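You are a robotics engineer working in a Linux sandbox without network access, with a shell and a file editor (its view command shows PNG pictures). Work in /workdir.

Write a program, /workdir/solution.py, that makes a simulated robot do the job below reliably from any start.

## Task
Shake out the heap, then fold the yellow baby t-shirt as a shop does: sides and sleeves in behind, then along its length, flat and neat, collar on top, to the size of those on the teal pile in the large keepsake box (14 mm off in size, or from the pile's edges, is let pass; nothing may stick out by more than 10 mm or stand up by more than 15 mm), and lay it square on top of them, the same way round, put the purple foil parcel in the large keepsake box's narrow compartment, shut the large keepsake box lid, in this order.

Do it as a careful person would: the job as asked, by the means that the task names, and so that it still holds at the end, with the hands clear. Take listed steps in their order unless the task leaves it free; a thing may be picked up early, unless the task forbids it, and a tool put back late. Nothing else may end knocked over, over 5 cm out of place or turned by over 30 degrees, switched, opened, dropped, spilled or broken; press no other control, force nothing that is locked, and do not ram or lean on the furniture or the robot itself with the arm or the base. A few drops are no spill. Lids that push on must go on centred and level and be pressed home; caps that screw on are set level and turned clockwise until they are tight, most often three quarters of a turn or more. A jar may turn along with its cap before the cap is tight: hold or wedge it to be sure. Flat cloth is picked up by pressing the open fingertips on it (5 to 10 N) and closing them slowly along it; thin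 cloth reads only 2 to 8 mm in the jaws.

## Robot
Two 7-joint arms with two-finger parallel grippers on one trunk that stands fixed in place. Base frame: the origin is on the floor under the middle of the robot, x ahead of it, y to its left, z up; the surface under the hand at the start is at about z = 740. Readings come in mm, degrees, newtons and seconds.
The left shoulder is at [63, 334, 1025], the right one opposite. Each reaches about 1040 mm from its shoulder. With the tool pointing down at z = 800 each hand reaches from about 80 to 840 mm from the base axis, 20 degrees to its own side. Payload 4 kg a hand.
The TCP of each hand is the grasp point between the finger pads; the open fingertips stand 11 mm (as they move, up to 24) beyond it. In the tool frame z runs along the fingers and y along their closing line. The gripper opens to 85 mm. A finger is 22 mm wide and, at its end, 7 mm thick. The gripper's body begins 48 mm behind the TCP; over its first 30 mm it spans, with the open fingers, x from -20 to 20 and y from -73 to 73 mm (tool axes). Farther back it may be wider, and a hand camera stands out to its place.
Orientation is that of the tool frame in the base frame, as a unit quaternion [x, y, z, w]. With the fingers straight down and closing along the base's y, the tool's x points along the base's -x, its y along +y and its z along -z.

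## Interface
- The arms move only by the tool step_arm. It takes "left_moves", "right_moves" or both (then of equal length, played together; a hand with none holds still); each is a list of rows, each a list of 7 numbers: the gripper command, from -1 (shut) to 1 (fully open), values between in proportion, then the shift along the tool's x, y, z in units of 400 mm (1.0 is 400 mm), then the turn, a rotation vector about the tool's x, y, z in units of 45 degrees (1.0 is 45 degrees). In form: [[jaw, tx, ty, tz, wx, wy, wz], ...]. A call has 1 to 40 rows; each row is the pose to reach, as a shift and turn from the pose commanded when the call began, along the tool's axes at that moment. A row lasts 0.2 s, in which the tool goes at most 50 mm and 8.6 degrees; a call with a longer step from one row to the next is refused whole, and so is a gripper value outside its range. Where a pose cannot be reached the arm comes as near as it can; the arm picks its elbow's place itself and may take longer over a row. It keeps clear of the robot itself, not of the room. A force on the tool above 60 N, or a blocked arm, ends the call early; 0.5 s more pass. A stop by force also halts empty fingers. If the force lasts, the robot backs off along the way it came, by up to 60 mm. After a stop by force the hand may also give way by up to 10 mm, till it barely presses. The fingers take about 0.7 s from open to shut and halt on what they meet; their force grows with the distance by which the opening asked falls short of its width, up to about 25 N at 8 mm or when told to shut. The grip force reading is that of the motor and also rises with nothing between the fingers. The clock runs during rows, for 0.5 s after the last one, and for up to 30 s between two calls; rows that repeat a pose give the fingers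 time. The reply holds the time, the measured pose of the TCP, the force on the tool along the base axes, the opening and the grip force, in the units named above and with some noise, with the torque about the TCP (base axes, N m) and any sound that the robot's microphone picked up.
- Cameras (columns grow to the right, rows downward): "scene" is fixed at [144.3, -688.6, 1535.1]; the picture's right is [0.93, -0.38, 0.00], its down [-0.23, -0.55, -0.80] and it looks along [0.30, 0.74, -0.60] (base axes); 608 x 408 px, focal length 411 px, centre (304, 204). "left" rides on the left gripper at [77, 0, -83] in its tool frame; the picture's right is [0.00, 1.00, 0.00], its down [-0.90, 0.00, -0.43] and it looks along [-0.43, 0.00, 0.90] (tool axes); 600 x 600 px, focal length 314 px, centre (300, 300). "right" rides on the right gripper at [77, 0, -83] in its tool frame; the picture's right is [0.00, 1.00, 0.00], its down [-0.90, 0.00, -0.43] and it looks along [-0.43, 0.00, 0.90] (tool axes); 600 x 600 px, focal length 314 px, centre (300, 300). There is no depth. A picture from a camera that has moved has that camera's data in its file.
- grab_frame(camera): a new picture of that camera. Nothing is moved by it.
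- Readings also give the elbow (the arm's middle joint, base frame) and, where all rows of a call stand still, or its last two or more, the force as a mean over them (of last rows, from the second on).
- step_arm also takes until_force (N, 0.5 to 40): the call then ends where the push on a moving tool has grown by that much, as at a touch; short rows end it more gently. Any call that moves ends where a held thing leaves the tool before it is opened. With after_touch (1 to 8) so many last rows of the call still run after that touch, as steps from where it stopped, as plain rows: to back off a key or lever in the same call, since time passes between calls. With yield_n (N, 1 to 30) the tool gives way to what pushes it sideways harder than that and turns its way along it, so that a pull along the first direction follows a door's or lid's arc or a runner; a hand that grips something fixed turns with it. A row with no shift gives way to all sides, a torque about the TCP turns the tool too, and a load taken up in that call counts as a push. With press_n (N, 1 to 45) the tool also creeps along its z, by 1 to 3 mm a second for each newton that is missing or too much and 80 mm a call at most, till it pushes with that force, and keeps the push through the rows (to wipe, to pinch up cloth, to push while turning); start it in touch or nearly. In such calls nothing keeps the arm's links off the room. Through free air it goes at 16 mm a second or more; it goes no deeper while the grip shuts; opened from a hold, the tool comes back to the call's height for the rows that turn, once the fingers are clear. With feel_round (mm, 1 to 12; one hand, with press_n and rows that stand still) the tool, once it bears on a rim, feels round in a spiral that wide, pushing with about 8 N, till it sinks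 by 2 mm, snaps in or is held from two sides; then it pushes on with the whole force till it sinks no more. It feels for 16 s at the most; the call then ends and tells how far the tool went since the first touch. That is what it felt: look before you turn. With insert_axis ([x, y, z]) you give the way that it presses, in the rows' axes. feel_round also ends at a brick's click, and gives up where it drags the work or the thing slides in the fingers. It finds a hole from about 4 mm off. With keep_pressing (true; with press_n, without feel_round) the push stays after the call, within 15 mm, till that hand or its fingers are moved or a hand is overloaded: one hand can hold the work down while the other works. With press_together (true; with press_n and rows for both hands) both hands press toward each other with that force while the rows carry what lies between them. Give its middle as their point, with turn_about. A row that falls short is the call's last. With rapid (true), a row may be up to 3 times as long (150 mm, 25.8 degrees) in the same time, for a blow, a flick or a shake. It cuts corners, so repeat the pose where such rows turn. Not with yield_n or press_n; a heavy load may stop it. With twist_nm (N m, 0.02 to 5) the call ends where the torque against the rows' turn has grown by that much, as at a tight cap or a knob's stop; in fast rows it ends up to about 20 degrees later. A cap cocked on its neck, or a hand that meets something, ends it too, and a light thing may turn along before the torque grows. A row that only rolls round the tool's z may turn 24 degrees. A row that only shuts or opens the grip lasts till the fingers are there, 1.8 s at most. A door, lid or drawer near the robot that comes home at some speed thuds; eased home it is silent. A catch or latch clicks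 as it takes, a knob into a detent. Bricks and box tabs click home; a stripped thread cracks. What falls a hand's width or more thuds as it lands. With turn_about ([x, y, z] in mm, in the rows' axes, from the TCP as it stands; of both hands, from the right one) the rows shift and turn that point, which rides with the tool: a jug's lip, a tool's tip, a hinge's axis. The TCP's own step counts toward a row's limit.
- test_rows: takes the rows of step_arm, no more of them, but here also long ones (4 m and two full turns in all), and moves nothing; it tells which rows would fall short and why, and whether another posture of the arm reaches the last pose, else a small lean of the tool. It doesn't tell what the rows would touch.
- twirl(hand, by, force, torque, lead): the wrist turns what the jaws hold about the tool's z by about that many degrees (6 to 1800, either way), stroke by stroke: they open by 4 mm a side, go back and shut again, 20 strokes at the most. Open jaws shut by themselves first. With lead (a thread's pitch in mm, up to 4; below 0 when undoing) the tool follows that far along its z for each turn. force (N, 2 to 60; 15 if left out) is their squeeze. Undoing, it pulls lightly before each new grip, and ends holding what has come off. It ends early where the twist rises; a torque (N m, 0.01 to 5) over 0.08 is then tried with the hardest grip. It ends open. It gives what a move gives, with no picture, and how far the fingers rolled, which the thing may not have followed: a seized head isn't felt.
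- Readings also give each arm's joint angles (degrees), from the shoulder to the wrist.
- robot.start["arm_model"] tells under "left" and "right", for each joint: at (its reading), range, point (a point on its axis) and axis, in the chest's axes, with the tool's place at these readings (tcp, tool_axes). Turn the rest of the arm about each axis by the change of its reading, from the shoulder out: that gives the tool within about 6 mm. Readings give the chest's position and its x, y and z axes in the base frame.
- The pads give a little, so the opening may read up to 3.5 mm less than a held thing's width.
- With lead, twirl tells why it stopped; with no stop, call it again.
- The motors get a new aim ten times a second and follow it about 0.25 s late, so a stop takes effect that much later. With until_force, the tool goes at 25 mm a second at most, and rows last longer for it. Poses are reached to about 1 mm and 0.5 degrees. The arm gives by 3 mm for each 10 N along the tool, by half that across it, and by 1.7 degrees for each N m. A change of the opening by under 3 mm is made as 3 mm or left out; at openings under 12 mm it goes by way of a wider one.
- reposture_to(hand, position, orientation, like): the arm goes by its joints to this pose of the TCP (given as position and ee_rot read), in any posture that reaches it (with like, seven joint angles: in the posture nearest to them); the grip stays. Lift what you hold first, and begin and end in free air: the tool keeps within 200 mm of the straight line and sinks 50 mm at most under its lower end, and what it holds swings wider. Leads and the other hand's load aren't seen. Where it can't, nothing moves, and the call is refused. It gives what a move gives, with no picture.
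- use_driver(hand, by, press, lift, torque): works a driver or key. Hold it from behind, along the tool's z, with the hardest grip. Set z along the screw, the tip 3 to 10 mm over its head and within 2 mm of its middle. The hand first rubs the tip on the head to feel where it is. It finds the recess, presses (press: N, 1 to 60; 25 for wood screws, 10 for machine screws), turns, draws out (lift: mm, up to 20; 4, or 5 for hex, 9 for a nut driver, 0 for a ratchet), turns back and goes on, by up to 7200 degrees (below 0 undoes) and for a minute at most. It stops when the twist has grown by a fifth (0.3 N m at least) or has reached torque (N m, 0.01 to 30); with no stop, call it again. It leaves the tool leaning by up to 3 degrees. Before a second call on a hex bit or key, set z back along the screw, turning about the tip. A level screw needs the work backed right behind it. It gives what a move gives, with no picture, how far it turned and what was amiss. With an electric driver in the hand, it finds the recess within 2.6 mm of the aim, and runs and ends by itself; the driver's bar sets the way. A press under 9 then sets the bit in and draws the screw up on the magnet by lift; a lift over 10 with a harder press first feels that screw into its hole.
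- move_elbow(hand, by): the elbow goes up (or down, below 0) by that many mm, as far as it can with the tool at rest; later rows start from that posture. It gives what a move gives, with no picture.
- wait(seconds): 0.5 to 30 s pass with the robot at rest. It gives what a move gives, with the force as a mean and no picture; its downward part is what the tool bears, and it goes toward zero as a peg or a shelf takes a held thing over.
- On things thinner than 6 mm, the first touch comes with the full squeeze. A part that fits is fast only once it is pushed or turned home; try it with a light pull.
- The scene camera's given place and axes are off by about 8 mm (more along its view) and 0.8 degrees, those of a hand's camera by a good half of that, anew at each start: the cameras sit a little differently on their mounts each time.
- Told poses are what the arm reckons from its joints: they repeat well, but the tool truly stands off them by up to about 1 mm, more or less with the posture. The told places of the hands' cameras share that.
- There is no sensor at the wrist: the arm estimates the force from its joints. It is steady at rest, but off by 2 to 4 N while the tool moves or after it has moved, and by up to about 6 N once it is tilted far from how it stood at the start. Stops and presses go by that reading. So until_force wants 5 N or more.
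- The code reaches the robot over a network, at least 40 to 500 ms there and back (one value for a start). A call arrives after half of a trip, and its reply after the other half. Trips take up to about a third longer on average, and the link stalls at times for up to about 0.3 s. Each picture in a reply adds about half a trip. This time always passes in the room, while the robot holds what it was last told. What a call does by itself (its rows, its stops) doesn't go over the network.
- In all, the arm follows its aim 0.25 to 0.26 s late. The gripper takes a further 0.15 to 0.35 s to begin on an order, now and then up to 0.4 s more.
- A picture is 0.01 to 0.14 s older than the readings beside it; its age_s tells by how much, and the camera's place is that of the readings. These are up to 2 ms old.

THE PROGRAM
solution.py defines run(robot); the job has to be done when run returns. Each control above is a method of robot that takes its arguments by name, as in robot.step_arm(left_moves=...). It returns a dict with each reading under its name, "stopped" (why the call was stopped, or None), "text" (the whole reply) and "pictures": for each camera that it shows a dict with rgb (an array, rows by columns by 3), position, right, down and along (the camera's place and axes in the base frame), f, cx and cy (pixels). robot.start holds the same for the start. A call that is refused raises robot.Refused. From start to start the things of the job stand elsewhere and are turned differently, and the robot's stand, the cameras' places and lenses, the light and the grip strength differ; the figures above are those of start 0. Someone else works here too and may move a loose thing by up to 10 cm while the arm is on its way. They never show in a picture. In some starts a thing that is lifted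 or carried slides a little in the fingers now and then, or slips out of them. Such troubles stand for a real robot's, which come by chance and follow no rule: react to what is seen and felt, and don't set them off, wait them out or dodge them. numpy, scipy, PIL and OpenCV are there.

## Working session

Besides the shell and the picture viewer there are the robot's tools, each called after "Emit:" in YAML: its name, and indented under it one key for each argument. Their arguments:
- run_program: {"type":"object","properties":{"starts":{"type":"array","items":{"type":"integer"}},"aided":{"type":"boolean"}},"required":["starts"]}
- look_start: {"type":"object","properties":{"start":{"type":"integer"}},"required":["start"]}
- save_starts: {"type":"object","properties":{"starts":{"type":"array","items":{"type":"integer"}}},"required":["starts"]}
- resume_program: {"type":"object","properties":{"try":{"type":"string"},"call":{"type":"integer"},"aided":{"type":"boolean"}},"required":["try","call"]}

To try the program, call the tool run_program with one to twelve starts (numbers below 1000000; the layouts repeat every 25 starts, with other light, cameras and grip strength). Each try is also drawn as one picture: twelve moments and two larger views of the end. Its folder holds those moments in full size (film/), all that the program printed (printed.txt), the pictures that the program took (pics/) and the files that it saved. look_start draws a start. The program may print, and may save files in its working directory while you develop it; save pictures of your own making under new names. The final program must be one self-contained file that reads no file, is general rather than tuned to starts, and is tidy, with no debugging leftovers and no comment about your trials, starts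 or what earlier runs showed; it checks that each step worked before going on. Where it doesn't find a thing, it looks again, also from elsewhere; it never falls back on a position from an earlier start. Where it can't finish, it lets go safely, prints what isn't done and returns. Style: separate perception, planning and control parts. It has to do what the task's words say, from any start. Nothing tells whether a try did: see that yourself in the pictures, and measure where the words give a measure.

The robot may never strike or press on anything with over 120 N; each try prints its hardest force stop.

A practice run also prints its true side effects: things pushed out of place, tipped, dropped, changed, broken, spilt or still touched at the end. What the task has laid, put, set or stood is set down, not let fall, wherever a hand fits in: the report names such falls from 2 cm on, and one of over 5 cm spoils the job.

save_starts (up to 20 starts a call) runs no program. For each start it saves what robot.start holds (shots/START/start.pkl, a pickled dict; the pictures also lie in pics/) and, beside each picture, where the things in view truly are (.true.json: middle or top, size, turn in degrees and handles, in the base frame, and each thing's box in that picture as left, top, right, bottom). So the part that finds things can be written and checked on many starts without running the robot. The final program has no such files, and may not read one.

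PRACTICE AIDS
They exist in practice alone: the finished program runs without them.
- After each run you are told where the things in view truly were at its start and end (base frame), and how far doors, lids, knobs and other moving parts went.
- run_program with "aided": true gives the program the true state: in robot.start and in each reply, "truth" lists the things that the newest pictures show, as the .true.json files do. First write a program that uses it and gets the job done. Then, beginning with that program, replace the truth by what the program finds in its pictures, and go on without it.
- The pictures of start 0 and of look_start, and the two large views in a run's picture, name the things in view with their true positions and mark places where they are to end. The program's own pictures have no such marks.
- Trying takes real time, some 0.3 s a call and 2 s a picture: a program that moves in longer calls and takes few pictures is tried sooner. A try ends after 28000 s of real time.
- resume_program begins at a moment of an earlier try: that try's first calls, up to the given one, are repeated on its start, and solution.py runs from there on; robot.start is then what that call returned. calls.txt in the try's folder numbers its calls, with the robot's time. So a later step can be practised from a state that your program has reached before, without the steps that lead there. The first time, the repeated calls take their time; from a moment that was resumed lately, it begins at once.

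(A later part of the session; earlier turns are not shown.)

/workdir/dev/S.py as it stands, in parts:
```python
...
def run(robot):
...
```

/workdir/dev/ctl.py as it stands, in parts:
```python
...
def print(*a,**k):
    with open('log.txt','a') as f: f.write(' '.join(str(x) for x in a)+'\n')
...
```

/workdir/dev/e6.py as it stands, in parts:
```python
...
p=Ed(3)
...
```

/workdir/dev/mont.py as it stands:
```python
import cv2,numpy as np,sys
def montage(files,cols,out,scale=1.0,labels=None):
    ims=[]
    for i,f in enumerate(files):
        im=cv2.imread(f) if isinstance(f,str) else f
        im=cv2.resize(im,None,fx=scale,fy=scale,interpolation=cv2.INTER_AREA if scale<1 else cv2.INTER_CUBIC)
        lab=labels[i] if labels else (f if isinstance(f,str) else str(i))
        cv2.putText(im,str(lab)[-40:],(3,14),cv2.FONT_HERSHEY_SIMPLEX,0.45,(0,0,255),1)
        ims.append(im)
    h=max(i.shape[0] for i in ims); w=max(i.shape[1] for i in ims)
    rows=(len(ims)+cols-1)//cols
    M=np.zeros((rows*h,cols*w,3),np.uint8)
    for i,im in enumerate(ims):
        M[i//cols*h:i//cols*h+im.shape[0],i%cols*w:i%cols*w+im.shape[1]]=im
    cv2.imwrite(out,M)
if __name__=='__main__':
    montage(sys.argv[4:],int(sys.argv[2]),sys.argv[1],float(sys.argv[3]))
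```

```bash
cd /workdir; python3 - <<'E'
import glob,os,subprocess
fs=[]
for s in (4603,4604,4606,4609,4613,4615,4617,4618,4620,4621):
    ps=sorted(glob.glob(f'runs/038_start{s}/pics/*.png'))
    ps=[p for p in ps if 'scene' not in p]
    last=max(i for i,p in enumerate(ps) if p.endswith('left.png'))
    fs.append(ps[last+1])
print(fs)
subprocess.run(['python3','dev/mont.py','view/a.png','4','0.62']+fs)
E
for s in 4603 4604 4606 4609 4611 4613 4614 4615 4617 4618 4620 4621; do echo "$s: $(cat runs/038_start$s/printed.txt | tr '\n' ' ' | cut -c1-400)"; done
```

```text
['runs/038_start4603/pics/182_right.png', 'runs/038_start4604/pics/198_right.png', 'runs/038_start4606/pics/434_right.png', 'runs/038_start4609/pics/414_right.png', 'runs/038_start4613/pics/201_right.png', 'runs/038_start4615/pics/493_right.png', 'runs/038_start4617/pics/585_right.png', 'runs/038_start4618/pics/198_right.png', 'runs/038_start4620/pics/190_right.png', 'runs/038_start4621/pics/199_right.png']
4603: The shirt lies on the pile: 181 by 158 mm, 32 mm high, +4 and -8 mm off its middle. 
4604: The shirt lies on the pile: 176 by 159 mm, 30 mm high, +1 and -2 mm off its middle. 
4606: The shirt lies on the pile: 200 by 185 mm, 30 mm high, -1 and +8 mm off its middle. Folding anew, to mend its size, overhang, shape. The shirt lies on the pile: 175 by 166 mm, 33 mm high, -6 and +5 mm off its middle. 
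4609: The shirt lies on the pile: 164 by 157 mm, 33 mm high, -4 and +8 mm off its middle. Folding anew, to mend its size. The shirt lies on the pile: 172 by 165 mm, 32 mm high, +5 and -2 mm off its middle. 
4611: Folding anew, as a move ended early: out of reach. The shirt lies on the pile: 188 by 159 mm, 32 mm high, -2 and +22 mm off its middle. Folding anew, to mend its overhang, shortfall, sticking out, shape. Folding anew, as a move ended early: out of reach. Folding anew, as a move ended early: out of reach. Folding anew, as a move ended early: out of reach. Stopped, as the shirt could not be folded. 
4613: The shirt lies on the pile: 175 by 162 mm, 32 mm high, +0 and +2 mm off its middle. 
4614: Folding anew, as the shirt could not be spread flat. Folding anew, as the shirt could not be spread flat. Folding anew, as the shirt could not be spread flat. Folding anew, as the shirt could not be spread flat. Folding anew, as the shirt could not be spread flat. Stopped, as the shirt could not be folded. Not done: folding the shirt onto the pile; putting the parcel in; shutting the lid. 
4615: The shirt lies on the pile: 194 by 159 mm, 32 mm high, +1 and -6 mm off its middle. Folding anew, to mend its size. The shirt lies on the pile: 178 by 160 mm, 32 mm high, +3 and +7 mm off its middle. 
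4617: The shirt lies on the pile: 159 by 153 mm, 32 mm high, +44 and +24 mm off its middle. Folding anew, to mend its size, overhang, shortfall. The shirt lies on the pile: 172 by 176 mm, 28 mm high, -6 and +0 mm off its middle. Folding anew, to mend its size. The shirt lies on the pile: 171 by 166 mm, 30 mm high, +0 and +4 mm off its middle. 
4618: The shirt lies on the pile: 170 by 159 mm, 32 mm high, -5 and +0 mm off its middle. 
4620: The shirt lies on the pile: 173 by 166 mm, 32 mm high, +0 and +6 mm off its middle. 
4621: The shirt lies on the pile: 176 by 169 mm, 27 mm high, +2 and -2 mm off its middle. 
```

View /workdir/view/a.png

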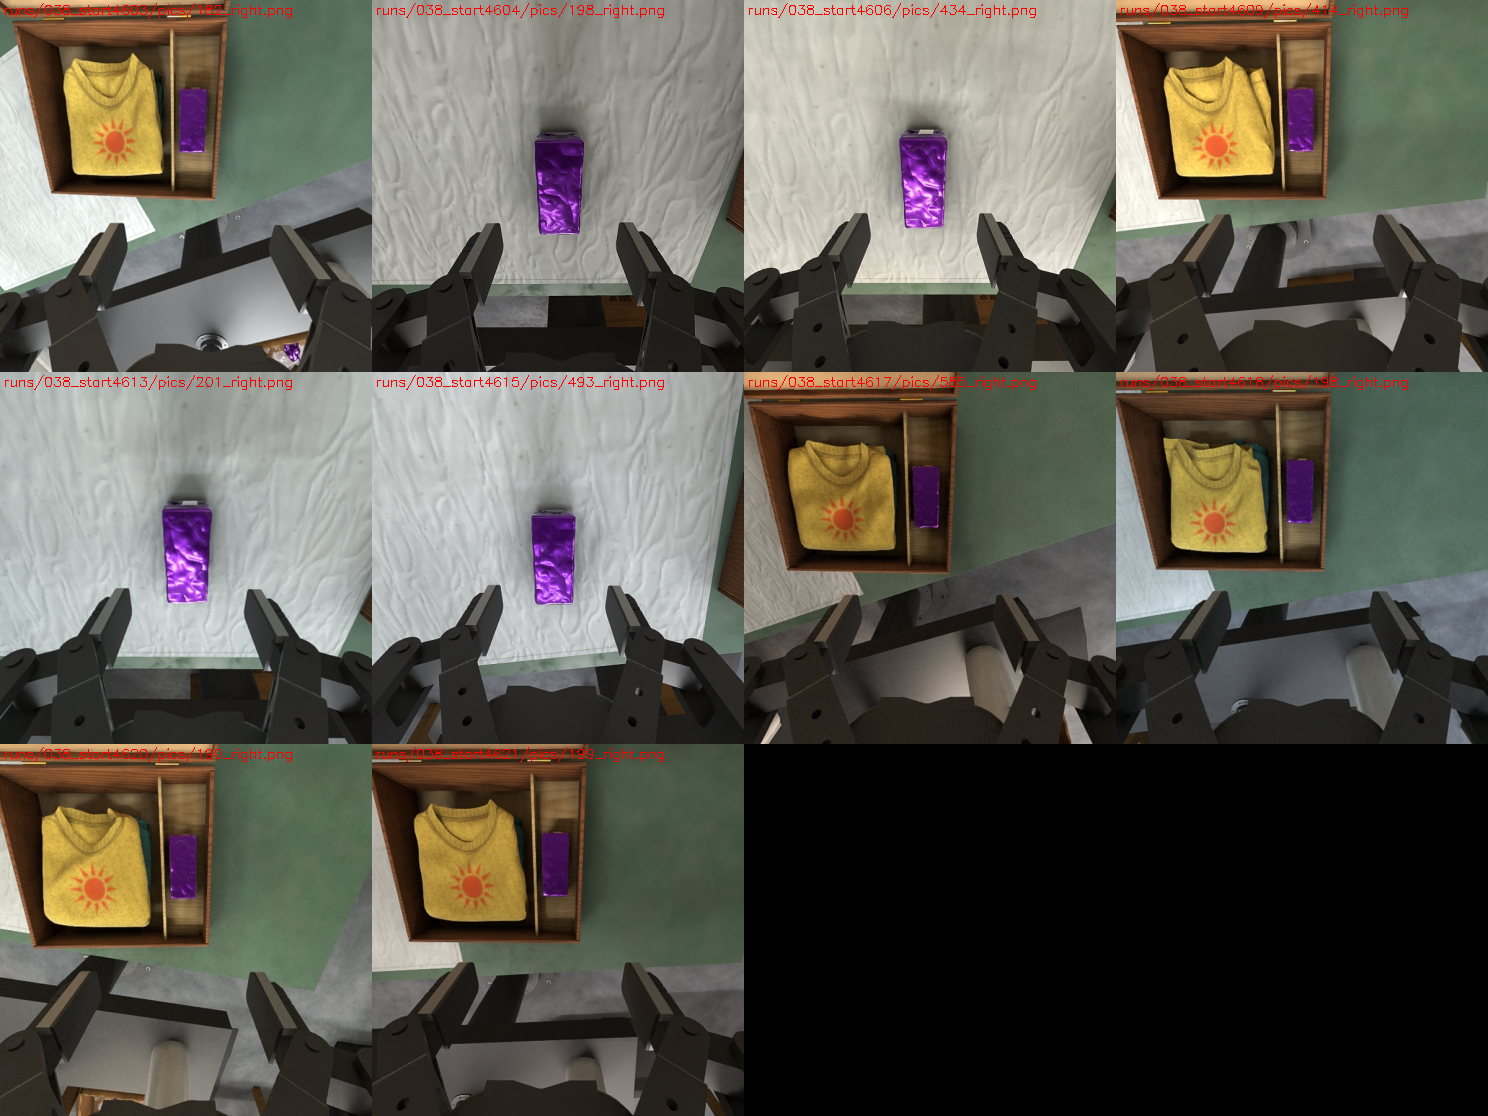

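View /workdir/runs/040_start4916/film.png

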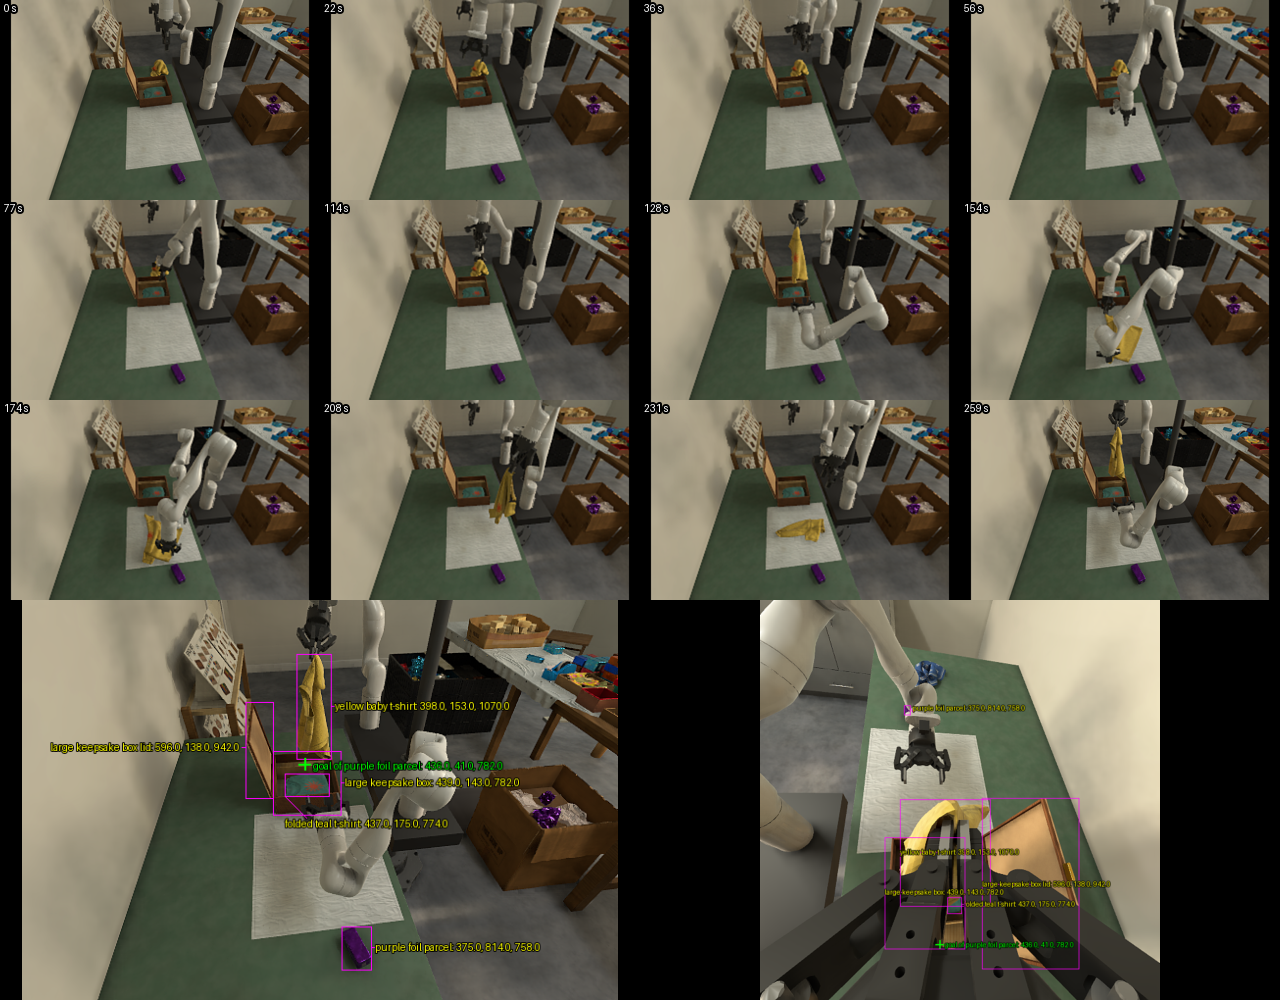

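```bash
cd /workdir; python3 - <<'E'
import glob,os,subprocess
fs=[]
for s in (4604,4606,4613,4615):
    ps=sorted(glob.glob(f'runs/038_start{s}/pics/*_right.png'))
    fs+=ps[-3:-2]
for s in (4604,4606,4613,4615):
    ps=sorted(glob.glob(f'runs/038_start{s}/pics/*_right.png'))
    fs+=ps[-1:]
print(fs)
subprocess.run(['python3','dev/mont.py','view/b.png','4','0.62']+fs)
E
python3 - <<'E'
import re
for l in open('/workdir/runs/040_start4916/log.txt'):
    fs=re.findall(r'F\[([^\]]*)\]',l)
    for f in fs:
        v=[float(x) for x in f.split()]
        if sum(x*x for x in v)**.5>6: print(l[:250].rstrip())
E
grep -n "pile_moved\|measure_box" runs/040_start4916/log.txt | cut -c1-120; sed -n '56,66p' runs/040_start4916/log.txt | cut -c1-250
```

```text
['runs/038_start4604/pics/211_right.png', 'runs/038_start4606/pics/447_right.png', 'runs/038_start4613/pics/215_right.png', 'runs/038_start4615/pics/506_right.png', 'runs/038_start4604/pics/221_right.png', 'runs/038_start4606/pics/456_right.png', 'runs/038_start4613/pics/225_right.png', 'runs/038_start4615/pics/515_right.png']
25:25 [60|115] inspect<box_view<measure_box PIC right
26:   # measure_box done
37:   # pile_moved False
38:   # pile_moved False
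65:   # pile_moved False
66:   # pile_moved False
88:   # pile_moved False
89:   # pile_moved False
100:   # pile_moved False
101:   # pile_moved False
49 [148|959] carry_cloth<shake_and_lay<lay_by_ends move 0 r[ 288.2  371.1 1149.8   90.3    3.    33.7] F[-0.5  0.2  2.3] w4.1 el22 q[ 73  36  15  42 -22  70  28] g4.4 
50 [154|1057] carry_cloth<shake_and_lay<lay_by_ends step 19 l[514.7 693.9 752.8 -90.   -0.1 -18.2] F[-1.8  1.6  0.1] w2.9 el77 q[-56  66 -28  54  12  76 127] g32.6 r[513.3 371.1 751.3  90.2  12.1  19.9] F[-0.4  0.1  2. ] w3.5 el22 q[ 60  73  15  34 -
51 [158|1107] shake_and_lay<lay_by_ends<spread_shirt step 7 l[527.8 694.5 812.4 -90.    0.  -18.2] F[ 1.2 -0.2  0.1] w37.7 el70 q[-55  63 -28  48  11  84 126] g0.2 r[527.2 371.7 810.8  89.9  13.7  21.6] F[-1.3  0.2  1.8] w37.7 el24 q[ 60  69  17  34 
   # lay_by_ends done
52 [160|1110] send<inspect<shirt_outline move 0 l[527.7 694.6 812.4 -90.    0.  -18.1] F[-0.2  0.1  0.5] w37.7 el30 q[-49  61 -11  49  -4  83 134] g0.2 
53 [164|1116] send<inspect<shirt_outline step 18 l[ 308.4  532.4 1110.8    0.2   16.     0. ] F[ 1.2  0.5 -1.8] w84.7 el6 q[-49  -8   3 100 -12  78  53] g0.0 r[ 399.5 -230.6 1160.   -20.1    7.8    0.2] F[-0.3  0.6  0.8] w85.3 el8 q[ 67  -2  48  83  
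54 [164|1118] inspect<shirt_outline<spread_shirt PIC left
55 [167|1121] send<inspect<shirt_outline step 3 l[ 414.4  533.5 1128.3    0.     0.     0.1] F[-1.1  0.6 -0.1] w84.7 el13 q[-36  13  -8  72   2  95  28] g0.1 r[ 400.  -230.  1160.   -20.     7.9    0. ] F[0.4 0.7 1.2] w85.3 el7 q[ 67  -2  48  83   4 
56 [167|1123] inspect<shirt_outline<spread_shirt PIC left
   # pile_moved False
   # pile_moved False
```

View /workdir/view/b.png

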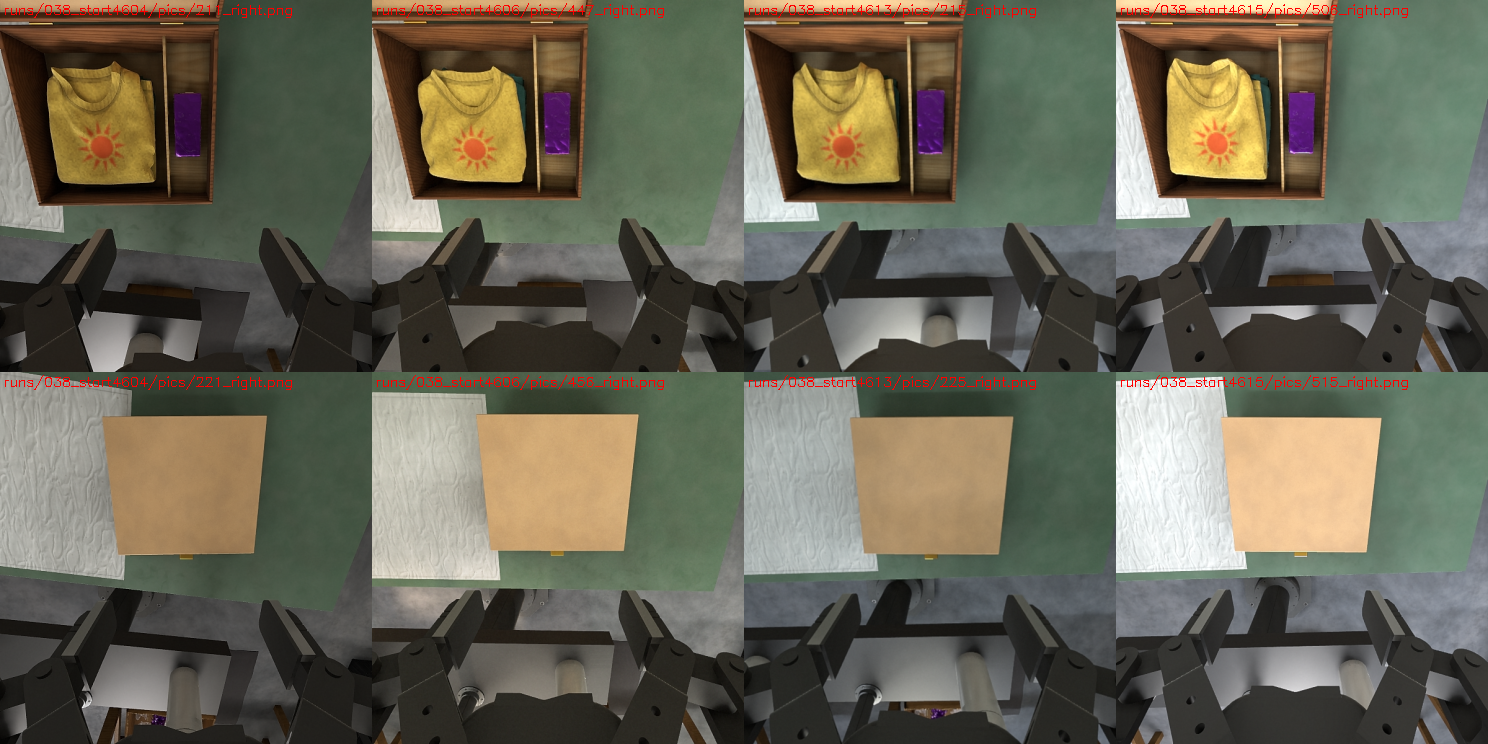

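```bash
cd /workdir; cat src/p[0-9]*.py | cmp - solution.py && echo "solution.py == clean sources"; grep -n "_wrap(\|TimeUp\|provoke\|log(\|START\b\|truth" solution.py; grep -n "^import\|^from" solution.py; (cd /tmp && python3 -c "
import importlib.util as u
s=u.spec_from_file_location('solution','/workdir/solution.py'); m=u.module_from_spec(s); s.loader.exec_module(m); print(m.run, m.FOLDING_ROUNDS)"); python3 -m pyflakes solution.py 2>&1 | head; tail -n 22 solution.py
```

```text
solution.py == clean sources
140:        return np.log(cv2.GaussianBlur(self.rgb, (0, 0), .8) + 4.).transpose(2, 0, 1)
145:        red, warm, lit = r - g, g - b, np.maximum(r, g) > np.log(36.)
147:            return (red > .3) & (warm < -.45) & (b > np.log(24.))
150:                      'glare': (g > np.log(232.)) & (warm > .2) & (abs(red) < .1),
154:                      'sheet': (abs(red) < .12) & (abs(warm) < .2) & (g > np.log(95.)),
224:        grey = p.sample(np.log(p.rgb.mean(2) + 8.), chart.points)
657:    layers = [np.dstack([grain(np.log(p.rgb[..., :2].mean(2) + 8.), .7, 3.), mask]) for p, mask in zip(pictures, masks)]
8:from contextlib import suppress
9:from dataclasses import dataclass
10:from itertools import combinations, cycle, permutations, product
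12:import cv2
13:import numpy as np
14:from scipy.ndimage import distance_transform_edt, map_coordinates
15:from scipy.optimize import least_squares, minimize
16:from scipy.signal import find_peaks
17:from scipy.spatial.transform import Rotation
<function run at 0x7fba9bc58220> 5
python3.13: No module named pyflakes
                    self.shake_and_lay(held, [ALOFT], BY_SHOULDERS)
                    break
                options = self.planner.grip_options('right', ends[:1], [self.pile.yaw], lean_most=30., stiffness=60.)
                self.take_cloth(self.planner.decide([{'right': options}], 40.), 40., 7.)
                self.lift_from_box(['right'])
            self.put_down_cloth()
        self.furnish()


def run(robot):
    job = Job(robot)
    steps = [('looking over the table', job.survey), ('folding the shirt onto the pile', job.stack_shirt),
             ('putting the parcel in', job.stow_parcel), ('shutting the lid', job.shut_lid)]
    for done, (name, step) in enumerate(steps):
        try:
            flaws = step()
        except Setback as setback:
            job.let_go(60.)
            print(f"Stopped, as {setback}. Not done: {'; '.join(name for name, _ in steps[done:])}.")
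            return
        if flaws:
            print(f"Not done well enough: {name} ({', '.join(flaws)}).")
```

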